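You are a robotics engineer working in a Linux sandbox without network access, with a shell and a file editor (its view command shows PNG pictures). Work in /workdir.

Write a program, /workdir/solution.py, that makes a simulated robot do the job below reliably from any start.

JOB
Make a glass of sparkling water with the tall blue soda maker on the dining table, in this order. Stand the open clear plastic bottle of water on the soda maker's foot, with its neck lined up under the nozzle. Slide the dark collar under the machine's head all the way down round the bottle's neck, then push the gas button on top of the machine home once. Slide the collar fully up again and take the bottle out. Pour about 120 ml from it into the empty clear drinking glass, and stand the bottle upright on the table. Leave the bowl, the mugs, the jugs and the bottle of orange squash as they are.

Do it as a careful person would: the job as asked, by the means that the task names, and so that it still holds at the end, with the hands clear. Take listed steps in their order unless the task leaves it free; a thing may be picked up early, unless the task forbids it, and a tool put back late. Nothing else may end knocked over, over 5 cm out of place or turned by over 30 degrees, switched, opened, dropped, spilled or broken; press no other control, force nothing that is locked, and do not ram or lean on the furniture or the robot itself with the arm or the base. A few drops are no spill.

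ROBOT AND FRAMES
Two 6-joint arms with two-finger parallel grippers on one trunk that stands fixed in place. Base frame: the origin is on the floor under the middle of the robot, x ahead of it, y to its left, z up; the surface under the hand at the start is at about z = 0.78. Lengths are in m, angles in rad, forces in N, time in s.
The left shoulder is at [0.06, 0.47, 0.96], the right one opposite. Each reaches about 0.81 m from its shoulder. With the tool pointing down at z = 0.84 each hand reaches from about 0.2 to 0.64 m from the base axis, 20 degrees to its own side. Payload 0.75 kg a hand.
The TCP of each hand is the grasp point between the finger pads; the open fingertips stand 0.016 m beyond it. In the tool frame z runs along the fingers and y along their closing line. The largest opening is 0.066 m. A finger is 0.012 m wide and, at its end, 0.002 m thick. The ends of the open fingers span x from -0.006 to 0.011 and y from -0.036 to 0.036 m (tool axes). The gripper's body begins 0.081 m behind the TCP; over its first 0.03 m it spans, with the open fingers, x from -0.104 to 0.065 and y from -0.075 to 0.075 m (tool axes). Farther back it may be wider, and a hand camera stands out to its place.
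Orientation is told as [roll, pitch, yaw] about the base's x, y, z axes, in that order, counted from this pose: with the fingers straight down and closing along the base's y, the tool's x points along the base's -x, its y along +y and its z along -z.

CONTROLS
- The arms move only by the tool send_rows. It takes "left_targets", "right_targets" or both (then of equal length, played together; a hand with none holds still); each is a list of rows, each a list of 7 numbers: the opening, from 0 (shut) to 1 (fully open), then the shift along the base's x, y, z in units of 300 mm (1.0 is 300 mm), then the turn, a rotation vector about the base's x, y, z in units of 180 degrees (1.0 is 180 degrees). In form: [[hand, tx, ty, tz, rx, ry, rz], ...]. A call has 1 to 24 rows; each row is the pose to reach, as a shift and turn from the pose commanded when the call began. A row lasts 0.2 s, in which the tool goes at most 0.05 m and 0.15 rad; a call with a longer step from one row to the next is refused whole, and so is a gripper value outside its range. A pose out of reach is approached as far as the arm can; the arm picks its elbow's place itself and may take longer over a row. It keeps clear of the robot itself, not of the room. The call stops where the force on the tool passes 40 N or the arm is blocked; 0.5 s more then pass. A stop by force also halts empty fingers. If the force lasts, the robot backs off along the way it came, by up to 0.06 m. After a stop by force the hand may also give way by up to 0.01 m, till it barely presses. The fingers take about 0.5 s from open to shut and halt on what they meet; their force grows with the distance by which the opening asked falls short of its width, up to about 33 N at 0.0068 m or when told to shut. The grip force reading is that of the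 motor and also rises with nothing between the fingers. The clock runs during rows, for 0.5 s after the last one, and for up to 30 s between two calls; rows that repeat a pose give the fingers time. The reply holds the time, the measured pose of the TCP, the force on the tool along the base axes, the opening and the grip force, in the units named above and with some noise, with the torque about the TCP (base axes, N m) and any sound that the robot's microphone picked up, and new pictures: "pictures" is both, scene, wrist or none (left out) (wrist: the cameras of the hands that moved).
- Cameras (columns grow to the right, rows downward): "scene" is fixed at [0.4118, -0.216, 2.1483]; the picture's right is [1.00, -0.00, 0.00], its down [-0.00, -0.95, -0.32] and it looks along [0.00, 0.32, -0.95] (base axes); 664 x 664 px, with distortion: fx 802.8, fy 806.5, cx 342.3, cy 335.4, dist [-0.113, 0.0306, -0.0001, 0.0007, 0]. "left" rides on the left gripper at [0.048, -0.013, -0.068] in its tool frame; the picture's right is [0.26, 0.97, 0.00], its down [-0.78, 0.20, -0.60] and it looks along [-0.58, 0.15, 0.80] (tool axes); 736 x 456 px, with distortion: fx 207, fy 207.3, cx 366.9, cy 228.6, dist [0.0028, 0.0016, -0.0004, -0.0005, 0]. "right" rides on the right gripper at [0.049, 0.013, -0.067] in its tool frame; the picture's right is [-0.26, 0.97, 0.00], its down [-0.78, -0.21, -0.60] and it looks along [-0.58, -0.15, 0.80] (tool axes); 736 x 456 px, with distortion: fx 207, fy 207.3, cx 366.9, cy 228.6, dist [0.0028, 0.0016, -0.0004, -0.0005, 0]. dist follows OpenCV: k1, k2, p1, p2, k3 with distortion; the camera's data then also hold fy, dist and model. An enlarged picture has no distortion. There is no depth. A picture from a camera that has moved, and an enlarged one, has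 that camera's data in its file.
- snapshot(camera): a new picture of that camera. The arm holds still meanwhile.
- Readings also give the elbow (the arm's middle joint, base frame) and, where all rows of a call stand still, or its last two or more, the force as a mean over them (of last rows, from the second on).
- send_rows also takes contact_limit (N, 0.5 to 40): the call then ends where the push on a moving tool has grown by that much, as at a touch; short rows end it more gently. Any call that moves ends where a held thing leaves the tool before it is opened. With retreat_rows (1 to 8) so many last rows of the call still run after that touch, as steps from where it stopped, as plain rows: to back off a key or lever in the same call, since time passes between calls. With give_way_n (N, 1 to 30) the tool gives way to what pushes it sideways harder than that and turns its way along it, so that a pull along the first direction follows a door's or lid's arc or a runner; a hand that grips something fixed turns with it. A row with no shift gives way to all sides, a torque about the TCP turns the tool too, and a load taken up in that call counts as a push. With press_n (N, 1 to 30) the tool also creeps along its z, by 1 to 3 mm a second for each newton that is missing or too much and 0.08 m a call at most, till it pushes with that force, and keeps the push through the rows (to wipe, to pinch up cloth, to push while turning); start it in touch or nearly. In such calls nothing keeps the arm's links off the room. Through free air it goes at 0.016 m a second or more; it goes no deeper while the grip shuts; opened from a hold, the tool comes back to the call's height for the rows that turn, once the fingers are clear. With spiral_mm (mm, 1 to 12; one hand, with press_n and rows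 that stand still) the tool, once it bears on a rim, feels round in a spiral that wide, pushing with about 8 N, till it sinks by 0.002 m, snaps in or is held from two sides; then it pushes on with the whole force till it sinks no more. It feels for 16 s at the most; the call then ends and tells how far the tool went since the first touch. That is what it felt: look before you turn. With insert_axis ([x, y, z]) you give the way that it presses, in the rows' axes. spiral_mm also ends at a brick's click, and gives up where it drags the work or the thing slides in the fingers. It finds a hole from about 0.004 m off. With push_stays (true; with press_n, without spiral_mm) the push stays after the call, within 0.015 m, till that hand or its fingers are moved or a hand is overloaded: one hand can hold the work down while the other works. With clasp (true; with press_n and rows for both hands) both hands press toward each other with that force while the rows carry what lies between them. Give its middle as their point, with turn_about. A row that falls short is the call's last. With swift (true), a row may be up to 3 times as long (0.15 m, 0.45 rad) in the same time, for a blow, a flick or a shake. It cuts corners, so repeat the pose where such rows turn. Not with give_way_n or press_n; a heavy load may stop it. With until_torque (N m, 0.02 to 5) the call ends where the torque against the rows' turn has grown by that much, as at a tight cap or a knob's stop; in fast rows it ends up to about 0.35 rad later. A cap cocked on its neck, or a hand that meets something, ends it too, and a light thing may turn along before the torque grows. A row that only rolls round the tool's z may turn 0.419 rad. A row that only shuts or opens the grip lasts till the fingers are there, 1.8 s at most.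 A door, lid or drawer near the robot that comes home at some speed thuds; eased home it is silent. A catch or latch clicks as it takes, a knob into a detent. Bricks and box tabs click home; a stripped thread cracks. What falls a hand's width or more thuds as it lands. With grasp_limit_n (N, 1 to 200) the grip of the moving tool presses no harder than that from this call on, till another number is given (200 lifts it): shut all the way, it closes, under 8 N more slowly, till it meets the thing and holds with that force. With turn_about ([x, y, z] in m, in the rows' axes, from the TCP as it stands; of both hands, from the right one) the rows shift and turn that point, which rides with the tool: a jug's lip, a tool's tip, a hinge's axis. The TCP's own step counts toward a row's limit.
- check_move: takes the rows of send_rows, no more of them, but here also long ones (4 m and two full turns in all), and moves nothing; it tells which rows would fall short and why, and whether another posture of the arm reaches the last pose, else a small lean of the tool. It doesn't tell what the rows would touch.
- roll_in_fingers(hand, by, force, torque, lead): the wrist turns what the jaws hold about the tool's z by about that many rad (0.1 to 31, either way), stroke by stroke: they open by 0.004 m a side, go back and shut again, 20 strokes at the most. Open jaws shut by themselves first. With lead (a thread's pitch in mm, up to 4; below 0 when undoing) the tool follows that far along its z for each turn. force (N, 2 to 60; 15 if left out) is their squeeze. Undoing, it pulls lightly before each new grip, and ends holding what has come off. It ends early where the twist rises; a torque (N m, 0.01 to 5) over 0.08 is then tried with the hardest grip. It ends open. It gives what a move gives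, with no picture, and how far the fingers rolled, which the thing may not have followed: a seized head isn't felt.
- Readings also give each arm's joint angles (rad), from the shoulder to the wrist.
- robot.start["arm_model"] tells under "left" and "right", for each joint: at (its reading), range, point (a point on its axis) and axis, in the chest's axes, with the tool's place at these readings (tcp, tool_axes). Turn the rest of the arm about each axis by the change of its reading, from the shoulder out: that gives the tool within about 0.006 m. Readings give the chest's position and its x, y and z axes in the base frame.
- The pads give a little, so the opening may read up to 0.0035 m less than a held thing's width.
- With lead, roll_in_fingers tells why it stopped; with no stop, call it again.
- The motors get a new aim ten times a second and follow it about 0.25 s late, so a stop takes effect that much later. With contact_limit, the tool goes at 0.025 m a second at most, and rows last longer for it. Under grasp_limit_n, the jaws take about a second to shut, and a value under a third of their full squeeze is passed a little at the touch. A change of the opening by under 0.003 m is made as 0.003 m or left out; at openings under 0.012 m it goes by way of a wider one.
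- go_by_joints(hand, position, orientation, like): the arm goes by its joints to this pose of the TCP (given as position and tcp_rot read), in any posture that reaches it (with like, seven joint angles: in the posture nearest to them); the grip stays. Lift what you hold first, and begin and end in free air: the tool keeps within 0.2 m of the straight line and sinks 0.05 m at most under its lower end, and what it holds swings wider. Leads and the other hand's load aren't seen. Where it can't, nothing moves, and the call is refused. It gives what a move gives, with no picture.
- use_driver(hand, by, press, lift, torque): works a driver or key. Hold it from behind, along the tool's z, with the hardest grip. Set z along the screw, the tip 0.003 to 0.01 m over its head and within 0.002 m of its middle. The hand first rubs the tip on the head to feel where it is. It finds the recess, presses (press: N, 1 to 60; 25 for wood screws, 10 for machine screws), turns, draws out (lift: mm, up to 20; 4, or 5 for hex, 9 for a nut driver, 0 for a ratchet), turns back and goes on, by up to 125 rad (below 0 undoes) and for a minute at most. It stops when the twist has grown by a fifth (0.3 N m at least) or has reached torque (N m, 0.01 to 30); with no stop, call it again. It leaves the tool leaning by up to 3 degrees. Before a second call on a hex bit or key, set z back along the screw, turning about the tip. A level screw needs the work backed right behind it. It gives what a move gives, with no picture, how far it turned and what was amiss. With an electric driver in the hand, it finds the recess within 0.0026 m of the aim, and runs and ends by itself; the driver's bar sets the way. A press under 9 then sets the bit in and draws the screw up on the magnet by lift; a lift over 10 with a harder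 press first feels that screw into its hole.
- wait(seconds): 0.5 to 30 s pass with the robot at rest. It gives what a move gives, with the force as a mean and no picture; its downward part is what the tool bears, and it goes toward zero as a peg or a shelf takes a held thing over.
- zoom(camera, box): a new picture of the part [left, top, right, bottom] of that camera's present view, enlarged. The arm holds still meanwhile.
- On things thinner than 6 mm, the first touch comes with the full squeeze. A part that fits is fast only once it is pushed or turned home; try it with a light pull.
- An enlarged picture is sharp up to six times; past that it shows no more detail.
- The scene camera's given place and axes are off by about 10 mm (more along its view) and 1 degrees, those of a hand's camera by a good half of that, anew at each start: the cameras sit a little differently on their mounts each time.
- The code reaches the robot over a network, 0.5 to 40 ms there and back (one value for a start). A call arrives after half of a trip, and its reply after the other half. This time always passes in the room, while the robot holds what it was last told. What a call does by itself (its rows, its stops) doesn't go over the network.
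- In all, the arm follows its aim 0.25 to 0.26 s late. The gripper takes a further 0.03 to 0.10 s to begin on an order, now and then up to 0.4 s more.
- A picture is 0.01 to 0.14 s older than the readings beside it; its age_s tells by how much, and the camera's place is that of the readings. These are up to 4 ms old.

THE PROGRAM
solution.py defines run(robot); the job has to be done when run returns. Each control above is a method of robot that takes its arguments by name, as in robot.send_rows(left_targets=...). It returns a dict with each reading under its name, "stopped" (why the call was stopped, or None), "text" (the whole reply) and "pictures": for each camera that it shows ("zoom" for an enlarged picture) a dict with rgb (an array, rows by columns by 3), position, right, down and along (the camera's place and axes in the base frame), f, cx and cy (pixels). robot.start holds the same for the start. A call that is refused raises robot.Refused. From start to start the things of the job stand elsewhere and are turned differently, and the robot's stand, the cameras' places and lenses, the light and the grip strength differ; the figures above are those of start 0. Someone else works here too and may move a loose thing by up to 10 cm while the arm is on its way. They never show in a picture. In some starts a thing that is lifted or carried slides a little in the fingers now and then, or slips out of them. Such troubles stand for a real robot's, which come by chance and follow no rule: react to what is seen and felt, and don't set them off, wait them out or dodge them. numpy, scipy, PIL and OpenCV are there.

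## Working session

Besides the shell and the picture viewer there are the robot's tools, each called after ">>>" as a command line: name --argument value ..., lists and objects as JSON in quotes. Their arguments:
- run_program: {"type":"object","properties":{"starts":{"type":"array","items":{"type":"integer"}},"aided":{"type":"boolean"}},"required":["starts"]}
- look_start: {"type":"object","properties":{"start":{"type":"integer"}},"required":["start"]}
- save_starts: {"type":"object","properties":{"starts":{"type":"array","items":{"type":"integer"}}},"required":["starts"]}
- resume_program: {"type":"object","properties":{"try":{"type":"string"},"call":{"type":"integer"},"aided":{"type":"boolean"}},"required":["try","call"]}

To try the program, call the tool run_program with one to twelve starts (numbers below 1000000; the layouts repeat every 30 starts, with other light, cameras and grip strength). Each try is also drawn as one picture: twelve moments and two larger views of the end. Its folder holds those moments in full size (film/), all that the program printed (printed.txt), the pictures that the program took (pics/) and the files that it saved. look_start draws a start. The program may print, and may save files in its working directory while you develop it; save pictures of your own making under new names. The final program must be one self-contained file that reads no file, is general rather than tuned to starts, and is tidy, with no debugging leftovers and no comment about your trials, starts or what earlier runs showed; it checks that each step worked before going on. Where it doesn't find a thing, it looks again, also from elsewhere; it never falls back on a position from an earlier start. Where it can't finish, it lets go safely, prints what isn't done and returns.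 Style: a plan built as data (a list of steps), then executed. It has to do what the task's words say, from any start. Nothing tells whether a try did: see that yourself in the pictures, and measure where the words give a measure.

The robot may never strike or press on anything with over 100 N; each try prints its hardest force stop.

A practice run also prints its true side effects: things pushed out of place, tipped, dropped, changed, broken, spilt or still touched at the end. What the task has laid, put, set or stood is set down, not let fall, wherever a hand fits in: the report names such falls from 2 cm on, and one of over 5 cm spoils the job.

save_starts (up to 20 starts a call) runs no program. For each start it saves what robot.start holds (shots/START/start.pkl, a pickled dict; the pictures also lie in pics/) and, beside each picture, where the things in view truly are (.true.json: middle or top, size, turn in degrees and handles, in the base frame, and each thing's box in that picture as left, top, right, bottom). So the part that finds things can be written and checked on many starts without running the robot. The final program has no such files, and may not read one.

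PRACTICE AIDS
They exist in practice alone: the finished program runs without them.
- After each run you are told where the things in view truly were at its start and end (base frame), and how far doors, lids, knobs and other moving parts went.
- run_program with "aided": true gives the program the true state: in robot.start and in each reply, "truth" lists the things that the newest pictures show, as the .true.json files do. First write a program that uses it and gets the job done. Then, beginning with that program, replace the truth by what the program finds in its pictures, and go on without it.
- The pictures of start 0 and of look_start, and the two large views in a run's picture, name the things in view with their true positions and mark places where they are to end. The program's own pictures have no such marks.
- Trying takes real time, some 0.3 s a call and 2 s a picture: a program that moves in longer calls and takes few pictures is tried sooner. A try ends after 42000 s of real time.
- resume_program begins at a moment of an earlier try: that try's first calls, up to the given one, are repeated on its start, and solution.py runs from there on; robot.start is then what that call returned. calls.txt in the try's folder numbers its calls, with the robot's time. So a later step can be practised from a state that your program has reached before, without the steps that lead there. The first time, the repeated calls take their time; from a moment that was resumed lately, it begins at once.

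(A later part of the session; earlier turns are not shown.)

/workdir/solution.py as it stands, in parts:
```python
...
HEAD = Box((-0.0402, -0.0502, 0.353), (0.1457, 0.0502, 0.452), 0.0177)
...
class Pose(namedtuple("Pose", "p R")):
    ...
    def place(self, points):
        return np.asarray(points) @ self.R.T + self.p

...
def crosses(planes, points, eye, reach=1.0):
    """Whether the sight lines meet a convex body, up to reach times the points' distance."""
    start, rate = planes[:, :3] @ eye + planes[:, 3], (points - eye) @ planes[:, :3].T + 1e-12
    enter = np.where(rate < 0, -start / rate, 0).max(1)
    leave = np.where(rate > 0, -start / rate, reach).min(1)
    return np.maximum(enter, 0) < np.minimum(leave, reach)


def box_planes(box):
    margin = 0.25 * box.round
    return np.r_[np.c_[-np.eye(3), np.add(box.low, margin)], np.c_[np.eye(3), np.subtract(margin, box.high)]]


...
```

```bash
cd /workdir && grep -n "outline.kind != \"blue\"" parts/b_vision.py && awk 'length>120{print FILENAME": "FNR": "length}' solution.py
```

```text
184:                hidden |= crosses(box_planes(HEAD), lens.place(seen), lens.p) & (outline.kind != "blue") & (outline.kind != "pale")
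solution.py: 520: 131
```

```bash
cd /workdir && sed -n 1,330p solution.py
```

```text
"""Makes a glass of sparkling water with the soda maker.

The left arm does the work. The right arm fetches the bottle if it stands far
off, and watches the level in the glass. Models of the fingers, the soda maker,
the bottle and the glass are fitted to edges in the pictures. For each arm, a
Kalman filter holds their places together with the errors of the cameras and of
the arm's readings. PLAN, at the end, lists the steps. Lengths are in m, angles
in rad, volumes in ml.
"""
from collections import namedtuple

import cv2
import numpy as np
from scipy.spatial import ConvexHull
from scipy.spatial.transform import Rotation

UP = np.array([0.0, 0.0, 1.0])
TABLE = 0.78
FINGERS_DOWN = np.diag([-1.0, 1.0, -1.0])
deg = np.radians

# The soda maker: origin on the table under the nozzle, x towards its back.
Box = namedtuple("Box", "low high round")
FOOT = Box((-0.08, -0.065, 0.0), (0.1504, 0.065, 0.015), 0.0072)
COLUMN = Box((0.0643, -0.0532, 0.01), (0.1463, 0.0532, 0.40), 0.0264)
HEAD = Box((-0.0402, -0.0502, 0.353), (0.1457, 0.0502, 0.452), 0.0177)
TAB = Box((-0.065, -0.0175, 0.339), (-0.027, 0.0175, 0.3455), 0.001)
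TAB_GRIP = np.array([-0.043, 0.0, 0.342])  # for the fingertips: just clear of the head
COLLAR_RADIUS, COLLAR_FOOT, COLLAR_TRAVEL = 0.0295, 0.328, 0.095
NOZZLE_RADIUS, NOZZLE_TIP = 0.003, 0.2565
BUTTON, BUTTON_RADIUS = np.array([0.02, 0.0, 0.459]), 0.0177
DISPLAY_HALF_WIDTH, DISPLAY_LOW, DISPLAY_HIGH = 0.0253, 0.3975, 0.414

# Turned shapes, as (radius, height) from the base up. The bottle's origin is
# the point in its neck that the fingers close on.
NECK = 0.213
BOTTLE = ((0.0383, -NECK), (0.0383, 0.150 - NECK), (0.0185, 0.204 - NECK), (0.0181, 0.228 - NECK))
BOTTLE_RING = (0.0384, 0.150 - NECK)
GLASS = ((0.0285, 0.0), (0.035, 0.095))
GLASS_INSIDE = ((0.0266, 0.005), (0.0328, 0.095))

# Edges of a finger in tool axes (y counted outwards from its pad), each with
# the side on which the air lies.
FINGER_EDGES = (
    ((0.0001, -0.0002, 0.0157), (-0.0178, 0.0046, -0.035), (0, -1, 0)),
    ((0.0001, -0.0002, 0.0157), (0.0075, -0.0001, 0.0159), (0, -1, 0)),
    ((0.00996, 0.0022, 0.015), (0.01545, 0.0137, -0.012), (1, 0, 0)),
)
FINGER_HULL = ConvexHull([(-0.001, -0.001, 0.017), (0.009, -0.001, 0.017), (0.011, 0.003, 0.016),
                          (0.022, 0.034, -0.035), (-0.036, 0.005, -0.085), (-0.036, 0.045, -0.085),
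                          (0.026, 0.005, -0.085), (0.027, 0.045, -0.085)]).equations
FINGERTIP = np.array([0.0075, 0.0, 0.016])  # the corner that pushes the button
RAIL = Box((-0.03, -0.1, -0.1), (0.0, 0.1, -0.052), 0.0)
WRIST = Box((-0.06, -0.055, -0.3), (0.075, 0.055, -0.052), 0.0)


class Failed(Exception):
    """A step could not be done."""


# ---------------------------------------------------------------- geometry

def turn(vector):
    return cv2.Rodrigues(np.asarray(vector, float))[0]


def turn_between(a, b):
    """Rotation vector, in base axes, that takes orientation a to b."""
    return Rotation.from_matrix(b @ a.T).as_rotvec()


def unit(v):
    return v / (np.linalg.norm(v, axis=-1, keepdims=True) + 1e-12)


def flat(v):
    """Length over the table."""
    return np.hypot(v[..., 0], v[..., 1])


def gap_to(box, points):
    """Distance over the table from points to a box."""
    return flat(points - np.clip(points, box.low, box.high))


def squared_up(axes):
    u, _, vt = np.linalg.svd(np.array(axes, float).T)
    return u @ vt


def direction(heading):
    return np.array([np.cos(heading), np.sin(heading), 0.0])


def heading_of(v):
    return np.arctan2(v[1], v[0])


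def attitude(heading, pitch=0.0, roll=0.0):
    """Tool axes for fingers along a heading, pitched down from level.

    With no roll the camera is underneath and the fingers close sideways.
    """
    return (turn(heading * UP) @ turn([0, pitch - np.pi / 2, 0])
            @ FINGERS_DOWN @ turn(roll * UP))


class Pose(namedtuple("Pose", "p R")):
    """A place and axes."""

    def __matmul__(self, other):
        return Pose(self.p + self.R @ other.p, self.R @ other.R)

    def inverse(self):
        return Pose(-self.R.T @ self.p, self.R.T)

    def place(self, points):
        return np.asarray(points) @ self.R.T + self.p

    def nudged(self, twist):
        return Pose(self.p + twist[:3], turn(twist[3:]) @ self.R)

    def shifted(self, shift):
        return Pose(self.p + shift, self.R)

    def twist_to(self, other):
        return np.r_[other.p - self.p, turn_between(self.R, other.R)]


def standing(x, y, height=0.0):
    return Pose(np.array([x, y, TABLE + height]), np.eye(3))


def tool_reading(reply, side):
    axes = Rotation.from_euler("xyz", reply[f"{side}_tcp_rot"]).as_matrix()
    return Pose(np.array(reply[f"{side}_position"], float), axes @ FINGERS_DOWN)


# Ways to reach a pose: the joints that move, and the weight of each part of the miss.
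Mode = namedtuple("Mode", "joints weights")
FREELY = Mode((1, 1, 1, 1, 1, 1), (1, 1, 1, 0.3, 0.3, 0.3))
IN_PLANE = Mode((1, 1, 1, 0, 1, 1), (1, 1, 1, 0.3, 0.3, 0))  # no forearm roll, any heading
BY_FOREARM = Mode((1, 0, 1, 0, 1, 0), (1, 1, 1, 0, 0, 0))    # the shoulder rests, any pitch


class Linkage:
    """Kinematics of an arm, over its six moving joints."""

    def __init__(self, start, side):
        self.side, self.outwards, model = side, {"left": 1, "right": -1}[side], start["arm_model"][side]
        chest = Pose(np.array(start["chest position"]), squared_up(start["chest axes"]))
        self.moving = np.flatnonzero(np.ptp(model["range"], axis=1) > 0)
        self.rest = np.array(model["at"])[self.moving]
        self.limits = np.array(model["range"])[self.moving]
        self.points = chest.place(model["point"])[self.moving]
        self.axes = unit(np.array(model["axis"])[self.moving]) @ chest.R.T
        self.tool = chest @ Pose(np.array(model["tcp"]), squared_up(model["tool_axes"]))
        self.shoulder = self.points[1]

    def joints(self, reply):
        return np.array(reply[f"{self.side}_joint angles"])[self.moving]

    def forward(self, q):
        """The tool's pose and its Jacobian."""
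        link, points, axes = Pose(np.zeros(3), np.eye(3)), [], []
        for point, axis, angle in zip(self.points, self.axes, q - self.rest):
            points.append(link.place(point))
            axes.append(link.R @ axis)
            swing = turn(axis * angle)
            link = link @ Pose(point - swing @ point, swing)
        tool = link @ self.tool
        return tool, np.vstack([np.cross(axes, tool.p - points).T, np.transpose(axes)])

    def solve(self, goal, q, mode=FREELY):
        """Joint angles near q for a pose, and how far they miss it."""
        weights = np.array(mode.weights)
        for _ in range(80):
            tool, jacobian = self.forward(q)
            if mode is IN_PLANE:
                veer = heading_of(tool.R[:, 2]) - heading_of(goal.R[:, 2])
                goal = Pose(goal.p, turn(veer * UP) @ goal.R)
            miss, jacobian = tool.twist_to(goal) * weights, jacobian * np.outer(weights, mode.joints)
            if np.linalg.norm(miss) < 1e-4:
                break
            step = jacobian.T @ np.linalg.solve(jacobian @ jacobian.T + 2e-4 * np.eye(6), miss)
            q = np.clip(q + step / max(1.0, np.abs(step).max() / 0.3), *self.limits.T)
        return q, np.linalg.norm(miss)

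    def heading_to(self, point):
        return heading_of(point - self.shoulder)

    def reach_to(self, points):
        return flat(points - self.shoulder)


# ---------------------------------------------------------------- outlines

class Outline(namedtuple("Outline", "points along outward kind")):
    """Points on the edges that a thing shows, and what kind of edge each is."""

    def only(self, keep):
        return Outline(*(part[keep] for part in self))


def joined(outlines):
    return Outline(*map(np.concatenate, zip(*outlines)))


def line(a, b, outward, kind, spacing):
    a, b = np.asarray(a, float), np.asarray(b, float)
    n = max(2, int(np.linalg.norm(b - a) / spacing))
    points = a + np.outer((np.arange(n) + 0.5) / n, b - a)
    return Outline(points, np.tile(unit(b - a), (n, 1)),
                   np.tile(np.asarray(outward, float), (n, 1)), np.full(n, kind))


def circle(radius, height, kind, lean=0.0, count=48):
    angles = np.arange(count) * 2 * np.pi / count
    radial = np.c_[np.cos(angles), np.sin(angles), np.zeros(count)]
    return Outline(radius * radial + height * UP, np.cross(UP, radial),
                   radial + lean * UP, np.full(count, kind))


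def box_outline(box, eye, kind, spacing):
    low, high = np.add(box.low, box.round), np.subtract(box.high, box.round)
    edges = []
    for a, b, c in ((0, 1, 2), (1, 2, 0), (2, 0, 1)):
        for side_b, side_c in ((-1, -1), (-1, 1), (1, -1), (1, 1)):
            start = low.copy()
            start[b], start[c] = (high if side_b > 0 else low)[b], (high if side_c > 0 else low)[c]
            end = start.copy()
            end[a] = high[a]
            sight = (eye - start)[[b, c]]
            spread = np.arccos(min(1.0, box.round / np.linalg.norm(sight)))
            for angle in heading_of(sight) + spread * np.array([-1, 1]):
                normal = np.zeros(3)
                normal[b], normal[c] = np.cos(angle), np.sin(angle)
                if normal[b] * side_b >= 0 and normal[c] * side_c >= 0:
                    bulge = box.round * normal
                    edges.append(line(start + bulge, end + bulge, normal, kind, spacing))
    return joined(edges)


def flank_outline(profile, eye, kind, spacing):
    """The straight side edges of a turned shape."""
    edges = [circle(0, 0, kind).only(slice(0))]
    for (r0, z0), (r1, z1) in zip(profile, profile[1:]):
        reach = (r0 + (r1 - r0) / (z1 - z0) * (eye[2] - z0)) / np.hypot(eye[0], eye[1])
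        if abs(reach) < 1:
            for side in (-1, 1):
                radial = direction(heading_of(eye) + side * np.arccos(reach))
                edges.append(line(r0 * radial + z0 * UP, r1 * radial + z1 * UP, radial, kind, spacing))
    return joined(edges)


def turned_outline(profile, eye, kind, spacing):
    """Side edges, and the arcs where a face seen meets a face turned away."""
    edges = [flank_outline(profile, eye, kind, spacing)]
    corners = np.array([(0, profile[0][1]), *profile, (0, profile[-1][1])])
    runs = unit(np.diff(corners, axis=0))
    for (radius, height), below, above in zip(profile, runs, runs[1:]):
        if below[0] * above[1] - below[1] * above[0] > 0:
            lean = -(below[0] + above[0]) / (below[1] + above[1])
            arc = circle(radius, height, kind, lean, int(2 * np.pi * radius / spacing))
            sight = eye - arc.points
            out, up = (sight[:, :2] * arc.outward[:, :2]).sum(1), sight[:, 2]
            edges.append(arc.only((out * below[1] - up * below[0]) * (out * above[1] - up * above[0]) < 0))
    return joined(edges)


def crosses(planes, points, eye, reach=1.0):
    """Whether the sight lines meet a convex body, up to reach times the points' distance."""
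    start, rate = planes[:, :3] @ eye + planes[:, 3], (points - eye) @ planes[:, :3].T + 1e-12
    enter = np.where(rate < 0, -start / rate, 0).max(1)
    leave = np.where(rate > 0, -start / rate, reach).min(1)
    return np.maximum(enter, 0) < np.minimum(leave, reach)


def box_planes(box):
    margin = 0.25 * box.round
    return np.r_[np.c_[-np.eye(3), np.add(box.low, margin)], np.c_[np.eye(3), np.subtract(margin, box.high)]]


def behind_fingers(points, eye, opening):
    """Whether the gripper hides these points; all is given in tool axes."""
    pad = np.array([0, opening / 2, 0])
    hidden = [crosses(FINGER_HULL, points * mirror - pad, eye * mirror - pad) for mirror in ((1, 1, 1), (1, -1, 1))]
    return np.any(hidden, axis=0) | crosses(box_planes(RAIL), points, eye)


def machine_outline(eye):
    body, edges = (FOOT, COLUMN, HEAD), []
    for box in body:
        edge = box_outline(box, eye, "blue", 0.006)
        covered = [crosses(box_planes(other), edge.points, eye, 9.0) for other in body if other is not box]
        edges.append(edge.only(~np.any(covered, axis=0)))
    if eye[2] > BUTTON[2] + 0.05:
        rim = circle(BUTTON_RADIUS, 0.0, "pale", count=24)
        rim = rim._replace(points=rim.points + BUTTON)
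        edges.append(rim.only(rim.outward @ (eye - BUTTON) < 0))
    if (HEAD.low[0] - eye[0]) > 0.3 * np.linalg.norm(eye - (HEAD.low[0], 0, DISPLAY_LOW)):
        x, y = HEAD.low[0], DISPLAY_HALF_WIDTH
        for side, z in ((-1, DISPLAY_LOW), (1, DISPLAY_HIGH)):
            edges.append(line((x, -y, z), (x, y, z), side * UP, "pale", 0.005))
            edges.append(line((x, side * y, DISPLAY_LOW), (x, side * y, DISPLAY_HIGH), (0, side, 0), "pale", 0.005))
    return joined(edges)


def collar_outline(eye):
    nozzle = ((NOZZLE_RADIUS, NOZZLE_TIP), (NOZZLE_RADIUS, COLLAR_FOOT - 0.02))
    tab = box_outline(TAB, eye, "dark", 0.002)
    return joined([tab.only(tab.points[:, 0] < -COLLAR_RADIUS - 0.003),
                   flank_outline(nozzle, eye, "any", 0.005)])


def bottle_outline(eye):
    """From the side, glancing light makes the bottle's wall seem thinner than from above."""
    swell = (0.0011 * (eye[2] > 0.5), 0)
    return joined([turned_outline(np.add(BOTTLE, swell), eye, "clear", 0.004),
                   circle(*np.add(BOTTLE_RING, swell), "ring")])


def glass_outline(eye):
    """From above the glass shows its rim; from the side, its mirroring floor."""
    rim = circle(GLASS[-1][0] - 0.0012, GLASS[-1][1], "rim", count=96)
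    floor = circle(*GLASS_INSIDE[0], "faint")
    return joined([flank_outline(GLASS, eye, "faint", 0.004), rim if eye[2] > 0.6 * flat(eye) else floor])


def fingers_outline(opening):
```

```bash
cd /workdir && sed -n 170,192p parts/b_vision.py
```

```text
        relative = self.relative(view, name, x)
        if name == "fingers":
            return view.lay(fingers_outline(view.reading.opening), relative)
        return view.lay(self.unhidden(view, OUTLINES[name](relative.inverse().p), relative), relative)

    def unhidden(self, view, outline, relative):
        """The part of an outline that neither the hand nor the machine's head covers."""
        seen, camera = relative.place(outline.points), self.camera(view)
        lens = self.pose("hand", view.reading).inverse() @ camera
        hidden = behind_fingers(lens.place(seen), lens.p, view.reading.opening)
        if not view.on_hand:
            hidden |= crosses(box_planes(WRIST), lens.place(seen), lens.p)
            if "machine" in self.home:
                lens = self.pose("machine").inverse() @ camera
                hidden |= crosses(box_planes(HEAD), lens.place(seen), lens.p) & (outline.kind != "blue") & (outline.kind != "pale")
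        return outline.only(~hidden)

    def slopes(self, view, name, points, x):
        """How the pixels of a thing's points move with each state."""
        frames = {"joints", "mount" if view.on_hand else "scene", name, self.parent.get(name)}
        pixels = view.project(self.relative(view, name, x).place(points))
        slopes = np.zeros((len(points), 2, len(x)))
        for i in np.concatenate([self.slot[frame] for frame in frames & set(self.FRAMES)]):
```

```bash
cd /workdir && python3 - <<'E'
import sys
sys.path.insert(0,'tools'); from sub import *
sub('b_vision.py',('''                hidden |= crosses(box_planes(HEAD), lens.place(seen), lens.p) & (outline.kind != "blue") & (outline.kind != "pale")
''','''                own = np.isin(outline.kind, ("blue", "pale"))
                hidden |= crosses(box_planes(HEAD), lens.place(seen), lens.p) & ~own
'''))
E
./build.sh && awk 'length>120{print FILENAME": "FNR": "length}' solution.py; wc -l solution.py; sed -n 330,800p solution.py
```

```text
1507 solution.py
def fingers_outline(opening):
    edges = []
    for side in (-1, 1):
        mirror, pad = np.array([1, side, 1]), np.array([0, side * opening / 2, 0])
        edges += [line(mirror * a + pad, mirror * b + pad, mirror * air, "dark", 0.002)
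                  for a, b, air in FINGER_EDGES]
    return joined(edges)


OUTLINES = {"machine": machine_outline, "collar": collar_outline,
            "bottle": bottle_outline, "glass": glass_outline}


# ---------------------------------------------------------------- pictures

def blueness(rgb):
    return np.clip((rgb[..., 2] - rgb[..., 0]) / (rgb[..., 2] + rgb[..., 0] + 20), -0.1, 0.2)


def edge_strength(kind, inner, middle, outer):
    """How much three colours across a place look like an edge; 1 is plain."""
    if kind in ("blue", "pale", "any"):
        contrast = np.linalg.norm(inner - outer, axis=-1) / 25
        bluer = (blueness(inner) - blueness(outer)) / 0.05
        return contrast * np.clip({"blue": bluer, "pale": -bluer, "any": 1}[kind], -1, 1)
    if kind == "dark":
        inner, outer = inner.mean(-1), outer.mean(-1)
        return (outer - inner) / 25 * np.clip((170 - inner) / 30, 0, 1) * np.clip((outer - 30) / 30, 0, 1)
    if kind == "rim":
        inner, middle, outer = (rgb[..., 0] - rgb[..., 2] for rgb in (inner, middle, outer))
        return (np.minimum(inner, outer) - middle) / 6
    if kind == "ring":
        inner, outer = middle, np.minimum(inner, outer)
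    darker = 2 * (outer - inner) / (outer + inner + 30)
    return darker[..., 0] / {"clear": 0.10, "faint": 0.04, "ring": 0.12}[kind]


class View:
    """A picture from the hand's camera or the scene camera, with the arm's readings."""

    def __init__(self, picture, reading, on_hand):
        self.picture, self.reading, self.on_hand = picture, reading, on_hand
        self.told = Pose(np.array(picture["position"], float),
                         squared_up([picture["right"], picture["down"], picture["along"]]))
        self.rgb = np.asarray(picture["rgb"], np.float32)
        self.size = np.array(self.rgb.shape[1::-1])
        self.blurred = {}

    def project(self, seen):
        """Pixels of points that are given in the camera's axes."""
        pic = self.picture
        depth = np.maximum(seen[..., 2], 1e-3)
        x, y = seen[..., 0] / depth, seen[..., 1] / depth
        if "dist" in pic:
            k1, k2, p1, p2, k3 = pic["dist"]
            r2 = np.minimum(x * x + y * y, 1.5 * ((self.size / 2 / pic["f"]) ** 2).sum())
            bulge = 1 + r2 * (k1 + r2 * (k2 + r2 * k3))
            x, y = (x * bulge + 2 * p1 * x * y + p2 * (r2 + 2 * x * x),
                    y * bulge + 2 * p2 * x * y + p1 * (r2 + 2 * y * y))
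        return np.stack([pic["cx"] + pic["f"] * x, pic["cy"] + pic.get("fy", pic["f"]) * y], -1)

    def shows(self, pixels):
        return np.all((pixels > 2) & (pixels < self.size - 3), axis=-1)

    def colours(self, pixels, blur=0.6):
        if blur not in self.blurred:
            self.blurred[blur] = cv2.GaussianBlur(self.rgb, (0, 0), blur)
        grid = np.clip(pixels, -9, 9999).astype(np.float32)
        return cv2.remap(self.blurred[blur], grid, None, cv2.INTER_LINEAR, borderMode=cv2.BORDER_REPLICATE)

    def lay(self, outline, relative):
        """The part of an outline in view, its pixels, outward normals and line widths."""
        seen = relative.place(outline.points)
        keep = (seen[:, 2] > 0.015) & self.shows(self.project(seen))
        keep &= (outline.kind != "ring") | (seen[:, 2] < 0.0015 * self.picture["f"])
        outline, seen = outline.only(keep), seen[keep]
        pixels = self.project(seen)
        run = self.project(seen + 1e-4 * outline.along @ relative.R.T) - pixels
        away = self.project(seen + 1e-4 * outline.outward @ relative.R.T) - pixels
        normals = unit(run[:, ::-1] * (1, -1))
        normals *= np.where((normals * away).sum(1) < 0, -1, 1)[:, None]
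        thin = np.isin(outline.kind, ("ring", "rim"))
        reach = np.where(thin, 1.5 + 0.0012 * self.picture["f"] / seen[:, 2], 1.0)
        return outline, pixels, normals, reach

    def strengths(self, kinds, pixels, normals, reach, blur=0.6):
        """Edge strengths for each outline point (rows) at its trial pixels (columns)."""
        tap = (normals * np.maximum(reach, 1.5 * blur)[:, None])[:, None]
        found = np.zeros(pixels.shape[:2])
        for kind in np.unique(kinds):
            rows = kinds == kind
            found[rows] = edge_strength(kind, *(self.colours(pixels[rows] + side * tap[rows], blur)
                                                for side in (-1, 0, 1)))
        return found * self.shows(pixels)

    def support(self, kinds, pixels, normals, reach, blur):
        """How well an outline is borne out at each trial place. Glass makes no strong edges."""
        found = self.strengths(kinds, pixels, normals, reach, blur)
        opaque = np.isin(kinds, ("faint", "rim"))[:, None] & (np.abs(found) > 7)
        return np.where(opaque, -0.5, np.clip(found, -0.5, 1)).mean(0)

    def nearest_edges(self, kinds, pixels, normals, reach, window):
        """Distance of each point's edge along its normal, and its strength."""
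        steps = np.arange(-window - 0.5, window + 0.6, 0.5)
        found = self.strengths(kinds, pixels[:, None] + normals[:, None] * steps[:, None], normals, reach)
        before, peak, after = found[:, :-2], found[:, 1:-1], found[:, 2:]
        steps = steps[1:-1]
        merit = np.clip(peak, 0, 1.5) * ((peak >= before) & (peak > after))
        best = np.arange(len(found)), (merit * np.exp(-0.7 * (steps / window) ** 2)).argmax(1)
        bend = np.minimum(before[best] - 2 * peak[best] + after[best], -1e-6)
        offset = steps[best[1]] + np.clip(0.25 * (before[best] - after[best]) / bend, -0.25, 0.25)
        return offset, np.minimum(merit[best], 1)


Reading = namedtuple("Reading", "tool joints rest opening")


# ---------------------------------------------------------------- the filter

class Belief:
    """Where everything is, as six corrections to each of a few frames."""

    FRAMES = ("scene", "mount", "joints", "machine", "collar", "bottle", "glass")

    def __init__(self, links):
        self.links = links
        self.slot = {name: np.arange(6) + 6 * i for i, name in enumerate(self.FRAMES)}
        self.x = np.zeros(6 * len(self.FRAMES))
        self.P = np.eye(len(self.x))
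        self.home, self.parent = {}, {}
        origin = Pose(np.zeros(3), np.eye(3))
        self.put("scene", origin, [0.012] * 3 + [0.015] * 3)
        self.put("mount", origin, [0.005] * 3 + [0.006] * 3)
        self.put("joints", origin, [0.03] * 6)
        self.put("collar", origin, [1e-4] * 6, "machine")

    def put(self, name, pose, doubt, parent=None):
        """Starts a frame afresh; its parent is the room, the hand or the machine."""
        slot = self.slot[name]
        self.home[name], self.parent[name] = pose, parent
        self.x[slot] = self.P[slot] = self.P[:, slot] = 0
        self.P[slot, slot] = np.square(doubt)

    def stand(self, name, pose, doubt):
        self.put(name, pose, [doubt, doubt, 3e-4, 1e-3, 1e-3, 0.1 if name == "machine" else 1e-3])

    def loosen(self, name, doubt):
        self.P[self.slot[name], self.slot[name]] += np.square(doubt)

    def saved(self):
        return self.x.copy(), self.P.copy(), dict(self.home), dict(self.parent)

    def restore(self, saved):
        self.x, self.P, self.home, self.parent = (part.copy() for part in saved)

    def local(self, name, x=None):
        return self.home[name].nudged((self.x if x is None else x)[self.slot[name]])

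    def pose(self, name, reading=None, x=None):
        x = self.x if x is None else x
        if name in ("hand", "fingers"):
            return self.links.forward(reading.joints + x[self.slot["joints"]])[0] @ reading.rest
        local = self.local(name, x)
        return self.pose(self.parent[name], reading, x) @ local if self.parent[name] else local

    def camera(self, view, x=None):
        x = self.x if x is None else x
        if not view.on_hand:
            return view.told.nudged(x[self.slot["scene"]])
        mount = (view.reading.tool.inverse() @ view.told).nudged(x[self.slot["mount"]])
        return self.pose("hand", view.reading, x) @ mount

    def relative(self, view, name, x=None):
        return self.camera(view, x).inverse() @ self.pose(name, view.reading, x)

    def lay(self, view, name, x=None):
        relative = self.relative(view, name, x)
        if name == "fingers":
            return view.lay(fingers_outline(view.reading.opening), relative)
        return view.lay(self.unhidden(view, OUTLINES[name](relative.inverse().p), relative), relative)

    def unhidden(self, view, outline, relative):
        """The part of an outline that neither the hand nor the machine's head covers."""
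        seen, camera = relative.place(outline.points), self.camera(view)
        lens = self.pose("hand", view.reading).inverse() @ camera
        hidden = behind_fingers(lens.place(seen), lens.p, view.reading.opening)
        if not view.on_hand:
            hidden |= crosses(box_planes(WRIST), lens.place(seen), lens.p)
            if "machine" in self.home:
                lens = self.pose("machine").inverse() @ camera
                own = np.isin(outline.kind, ("blue", "pale"))
                hidden |= crosses(box_planes(HEAD), lens.place(seen), lens.p) & ~own
        return outline.only(~hidden)

    def slopes(self, view, name, points, x):
        """How the pixels of a thing's points move with each state."""
        frames = {"joints", "mount" if view.on_hand else "scene", name, self.parent.get(name)}
        pixels = view.project(self.relative(view, name, x).place(points))
        slopes = np.zeros((len(points), 2, len(x)))
        for i in np.concatenate([self.slot[frame] for frame in frames & set(self.FRAMES)]):
            moved = x.copy()
            moved[i] += 1e-6
            slopes[..., i] = (view.project(self.relative(view, name, moved).place(points)) - pixels) / 1e-6
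        return slopes

    def guesses(self, view, name, scope=1.0):
        """Tries the likeliest ways in which a thing may be off in the picture, near by and farther off."""
        yield self.x
        outline, pixels, normals, reach = self.lay(view, name)
        if len(pixels) < 12:
            return
        root = np.linalg.cholesky(self.P)
        slopes = self.slopes(view, name, outline.points, self.x) @ root
        _, sizes, modes = np.linalg.svd(slopes.reshape(-1, len(root)), full_matrices=False)
        sizes, modes = sizes[:4] / np.sqrt(len(pixels)), modes[:4]
        few, taken = slice(None, None, 1 + len(pixels) // 120), [np.zeros(4)]
        for spread in scope * np.array([1.2, 3, 3]):
            step = 1.5
            while np.prod(2 * (spread * sizes / step).astype(int) + 1) > 15000:
                step *= 1.1
            counts = (spread * sizes / step).astype(int)
            trials = np.stack(np.meshgrid(*(np.arange(-n, n + 1) * step / size
                                            for n, size in zip(counts, sizes))), -1).reshape(-1, 4)
            trials = trials[np.linalg.norm((trials[:, None] - taken) * sizes, axis=-1).min(1) > 1.4 * step]
            if len(trials):
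                moved = pixels[few, None] + np.swapaxes(slopes[few] @ modes.T @ trials.T, 1, 2)
                support = view.support(outline.kind[few], moved, normals[few], reach[few], round(0.6 * step))
                taken.append(trials[(support - 0.004 * (trials ** 2).sum(1)).argmax()])
                yield self.x + root @ modes.T @ taken[-1]

    def fit(self, view, name, x):
        """Fits an outline to edges: the new states, their covariance, and which of its points fit."""
        prior = np.linalg.inv(self.P)
        for window in (7, 5, 3, 2, 2):
            outline, pixels, normals, reach = self.lay(view, name, x)
            offsets, strength = view.nearest_edges(outline.kind, pixels, normals, reach, window)
            rows = np.einsum("nij,ni->nj", self.slopes(view, name, outline.points, x), normals)
            step, trust = np.zeros(len(x)), strength * (strength > 0.25)
            for scale in window * np.array([1.0, 0.5, 0.3, 0.3]):
                weights = trust / (1 + ((offsets - rows @ step) / scale) ** 2) / 1.5 ** 2
                information = prior + rows.T @ (rows * weights[:, None])
                step = np.linalg.solve(information, rows.T @ (weights * offsets) + prior @ (self.x - x))
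            x = x + step
        covariance = np.linalg.inv(information)
        return x, (covariance + covariance.T) / 2, (strength > 0.4) & (np.abs(offsets) < 1.3)

    def observe(self, view, name, needed, fewest=20, scope=1.0):
        """Takes in what a picture tells of a thing, if the needed share of its outline is there."""
        fits = [self.fit(view, name, x) for x in self.guesses(view, name, scope)]
        shares = [fitting.sum() / max(len(fitting), fewest) for _, _, fitting in fits]
        if max(shares) >= needed:
            self.x, self.P, _ = fits[np.argmax(shares)]
        return max(shares)

    def sweep(self, view, name, low, high, height=0.0, step=0.002, blur=0.6):
        """Tries a thing all over a part of the table: (support, pose), best first."""
        camera, found = self.camera(view).inverse(), []
        tiles = np.ceil(np.subtract(high, low) / 0.06).astype(int)
        size = np.subtract(high, low) / tiles
        shifts = np.stack(np.meshgrid(*(np.arange(-s / 2, s / 2, step) for s in size), [0.0]), -1).reshape(-1, 3)
        for tile in np.ndindex(*tiles):
            pose = standing(*(low + (np.array(tile) + 0.5) * size), height)
            relative = camera @ pose
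            whole = OUTLINES[name](relative.inverse().p).only(slice(None, None, 2))
            outline, _, normals, reach = view.lay(self.unhidden(view, whole, relative), relative)
            if len(reach) >= 0.3 * len(whole.kind):
                pixels = view.project(relative.place(outline.points)[:, None] + shifts @ camera.R.T)
                support = view.support(outline.kind, pixels, normals, reach, blur)
                found.append((support.max(), pose.shifted(shifts[support.argmax()])))
        return sorted(found, key=lambda entry: -entry[0])


# ---------------------------------------------------------------- the arm

class Arm:
    """Moves a hand to true poses, allowing for sag, friction and the readings' errors.

    A joint trails its aim by one lag when it turns down and by another when it
    turns up. Both follow from its lever on the hand; the rest is learnt on the way.
    """

    BIAS = np.array([0, 0.0265, 0, 0, 0, 0])
    SAG = np.array([0, 0.0745, 0.010, 0.038, 0.038, 0])         # per m of lever
    BOTTLE_SAG = np.array([0, 0.022, 0.013, 0.012, 0.012, 0])   # per m of lever
    FRICTION = np.array([0.003, 0.001, 0.0075, 0.003, 0.0045, 0.003])
    DRAG = np.array([0, 0.035, 0, 0, 0, 0])                     # friction per m of lever

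    def __init__(self, robot, links, belief):
        self.robot, self.links, self.belief, self.side = robot, links, belief, links.side
        self.grip, self.clicks, self.strained, self.reading = 1.0, 0, False, None
        self.note(robot.start)
        self.aim, self.trim = self.reading.joints, np.zeros((2, 6))

    def note(self, reply):
        tool, joints = tool_reading(reply, self.side), self.links.joints(reply)
        if self.reading is not None:
            moved = np.abs(joints - self.reading.joints).max()
            self.belief.loosen("joints", min(0.001 + 0.03 * moved, 0.015))
            self.clicks += "click" in reply["text"]
        rest = self.links.forward(joints)[0].inverse() @ tool
        self.reply, self.reading = reply, Reading(tool, joints, rest, reply[f"{self.side}_opening"])

    @property
    def pose(self):
        return self.belief.pose("hand", self.reading)

    @property
    def joints(self):
        return self.reading.joints + self.belief.x[self.belief.slot["joints"]]

    @property
    def holding(self):
        return self.belief.parent.get("bottle") == "hand"

    @property
    def force(self):
        return np.array(self.reply[f"{self.side}_ft_force"])

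    def solve(self, goal, q, mode=IN_PLANE):
        q, miss = self.links.solve(goal @ self.reading.rest.inverse(), q, mode)
        if miss > 0.003:
            raise Failed("a place is out of reach")
        return q

    # ---- lags

    def lags(self, q):
        """How far the aim leads each joint as it turns down, and as it turns up."""
        lever = self.links.forward(q)[1][2]
        middle = self.BIAS + (self.SAG + self.holding * self.BOTTLE_SAG) * lever
        return middle + np.outer((-1, 1), self.FRICTION + self.DRAG * np.abs(lever)) + self.trim

    def learn(self, fell=False, rose=False):
        """A joint that has just turned shows one of its lags; any other stands between the two."""
        low, high = self.lags(self.reading.joints)
        lag = self.aim - self.reading.joints
        fell, rose = fell | (lag < low), rose | (lag > high)
        self.trim = self.trim + [fell * (lag - low), rose * (lag - high)]
        widened = self.trim[1] - self.trim[0]
        excess = widened - np.clip(widened, -self.FRICTION - 0.005 * (self.DRAG > 0), 0.008)
        self.trim = self.trim + [excess * rose, -excess * ~rose]

    # ---- commands

    def send(self, aim, reply):
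        self.note(reply)
        self.aim = aim
        if reply["stopped"] or "out of reach" in reply["text"]:
            self.aim, self.trim = self.reading.joints, np.zeros((2, 6))
            raise Failed(reply["stopped"] or "a place is out of reach")

    def play(self, aims):
        """Sends one row for each set of joint angles."""
        for first in range(0, len(aims), 20):
            batch, origin = aims[first:first + 20], self.links.forward(self.aim)[0]
            twists = [origin.twist_to(self.links.forward(q)[0]) for q in batch]
            rows = [[self.grip, *map(float, np.r_[t[:3] / 0.3, t[3:] / np.pi])] for t in twists]
            self.send(batch[-1], self.robot.send_rows(**{f"{self.side}_targets": rows}))

    def paced(self, path, pace):
        """Points along a path, up to pace apart, easing in and out."""
        poses = [self.links.forward(q)[0] for q in path]
        twists = np.array([a.twist_to(b) for a, b in zip(poses, poses[1:])])
        cost = np.maximum(np.linalg.norm(twists[:, :3], axis=1), np.linalg.norm(twists[:, 3:], axis=1) / 3.3)
        cost = np.r_[0, np.cumsum(cost + 1e-9)]
        steps = np.arange(int(cost[-1] / pace) + 2)
        speeds = np.minimum(1, 0.5 * (1 + np.minimum(steps, steps[::-1])))
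        marks = np.cumsum(speeds) / speeds.sum() * cost[-1]
        return np.column_stack([np.interp(marks, cost, joint) for joint in np.transpose(path)])

    def travel(self, path, pace, free=True):
        """Follows a path of true joint angles; a joint's slack is taken up before it turns."""
        before = self.reading.joints
        path = np.array(path) + (before - self.joints)
        low, high = self.lags(before)
        slack, aims = (self.aim - before - low) / (high - low), [self.aim]
        slack, self.strained = np.clip(slack, *((0.3, 0.7) if self.strained else (0, 1))), False
        for here, there in zip(path, path[1:]):
            slack = np.where(there - here > 0.0007, np.maximum(slack, 0.92), slack)
            slack = np.where(there - here < -0.0007, np.minimum(slack, 0.08), slack)
            aims += [q + (self.lags(q) * [1 - slack, slack]).sum(0) for q in (here, there)]
        self.play(self.paced(aims, pace))
        if free:
            moved, last = self.reading.joints - before, path[-1] - path[-2]
            self.learn((moved < -0.004) & (last < 0), (moved > 0.004) & (last > 0))

    def swing(self, q):
        """Takes the empty hand to a posture, joint by joint."""
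        aim = q + self.lags(q).mean(0) - self.trim.mean(0) + self.reading.joints - self.joints
        goal, like = self.links.forward(aim)[0] @ self.reading.rest, np.zeros(7)
        like[self.links.moving] = aim
        angles = Rotation.from_matrix(goal.R @ FINGERS_DOWN).as_euler("xyz")
        self.send(aim, self.robot.go_by_joints(hand=self.side, position=goal.p.tolist(),
                                               orientation=angles.tolist(), like=like.tolist()))
        self.trim, self.strained = np.zeros((2, 6)), False
        self.learn()

    def move(self, goal, pace=0.025, mode=IN_PLANE, free=True):
        """Goes straight to a pose."""
        start, path = self.pose, [self.joints]
        twist = start.twist_to(goal)
        count = 1 + int(max(np.linalg.norm(twist[:3]) / 0.02, np.linalg.norm(twist[3:]) / 0.08))
        for part in np.arange(1, count + 1) / count:
            path.append(self.solve(start.nudged(part * twist), path[-1], mode))
        self.travel(path, pace, free)

    def settle(self, goal, within=0.001, tries=5):
        """Takes out what sag and friction leave of the way to a pose."""
        for _ in range(tries):
            miss = self.pose.twist_to(self.links.forward(self.solve(goal, self.joints))[0] @ self.reading.rest)
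            if np.linalg.norm(miss[:3]) < within and np.linalg.norm(miss[3:]) < 8 * within:
                break
            self.move(goal, 0.015)

    def glide(self, goal, stride=0.025):
        """Goes straight to a pose in short strides, each of which corrects the last."""
        start = self.pose
        twist = start.twist_to(goal)
        count = 1 + int(np.linalg.norm(twist[:3]) / stride)
        for part in np.arange(1, count + 1) / count:
            self.move(start.nudged(part * twist), 0.015)

    def nudge(self, twist, pace, mode):
        """Moves the aim on from where it is, wherever the hand may have got to."""
        goal = self.links.forward(self.aim)[0].nudged(twist)
        self.play(self.paced([self.aim, self.links.solve(goal, self.aim, mode)[0]], pace))

    def push(self, shift, mode=IN_PLANE):
        """Presses on by a shift; tells whether the hand followed."""
        if not self.strained:
            self.move(self.pose.shifted(0.002 * unit(shift)), 0.01, free=False)
        before, self.strained = self.pose.p, True
        self.nudge(np.r_[shift, 0, 0, 0], 0.006, mode)
        return (self.pose.p - before) @ shift > 0.3 * shift @ shift

    def set_grip(self, grip):
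        """Stops pressing, if the arm does, and then moves the fingers."""
        if self.strained:
            self.travel([self.joints] * 2, 0.015, free=False)
        if grip != self.grip:
            self.grip = grip
            self.play([self.aim] * 4)

    def wait(self, seconds):
        self.note(self.robot.wait(seconds=seconds))

    # ---- poses

    def level(self, point, pitch=0.0, roll=0.0):
        """The hand at a point, with the fingers pointing away from the shoulder."""
        return Pose(np.array(point, float), attitude(self.links.heading_to(point), pitch, roll))

    def short_of(self, pose, distance):
        """A pose drawn back towards the shoulder, as far as the arm can fold."""
        room = self.links.reach_to(pose.p) - 0.31
        return pose.shifted(-np.clip(room, 0, distance) * direction(heading_of(pose.R[:, 2])))

    def rise(self, heading=None, pitch=deg(4)):
        """Folds the arm, with the hand above the bottle and clear of the soda maker."""
        heading = self.links.heading_to(self.pose.p) if heading is None else heading
        point = self.links.shoulder + 0.34 * direction(heading) + (0.16 + 0.05 * pitch) * UP
        folded = np.array([-self.links.outwards * heading, -0.3, 2.5, 0, pitch - 0.7, 0])
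        self.swing(self.solve(self.level(point, pitch), folded))

    def park(self):
        """Takes the hand out of the other arm's way and out of the scene camera's."""
        self.rise()
        self.rise(self.links.outwards * deg(30))

    def go(self, goal):
        """Takes the empty hand to a pose; where it has to swing or tip, it rises first."""
```

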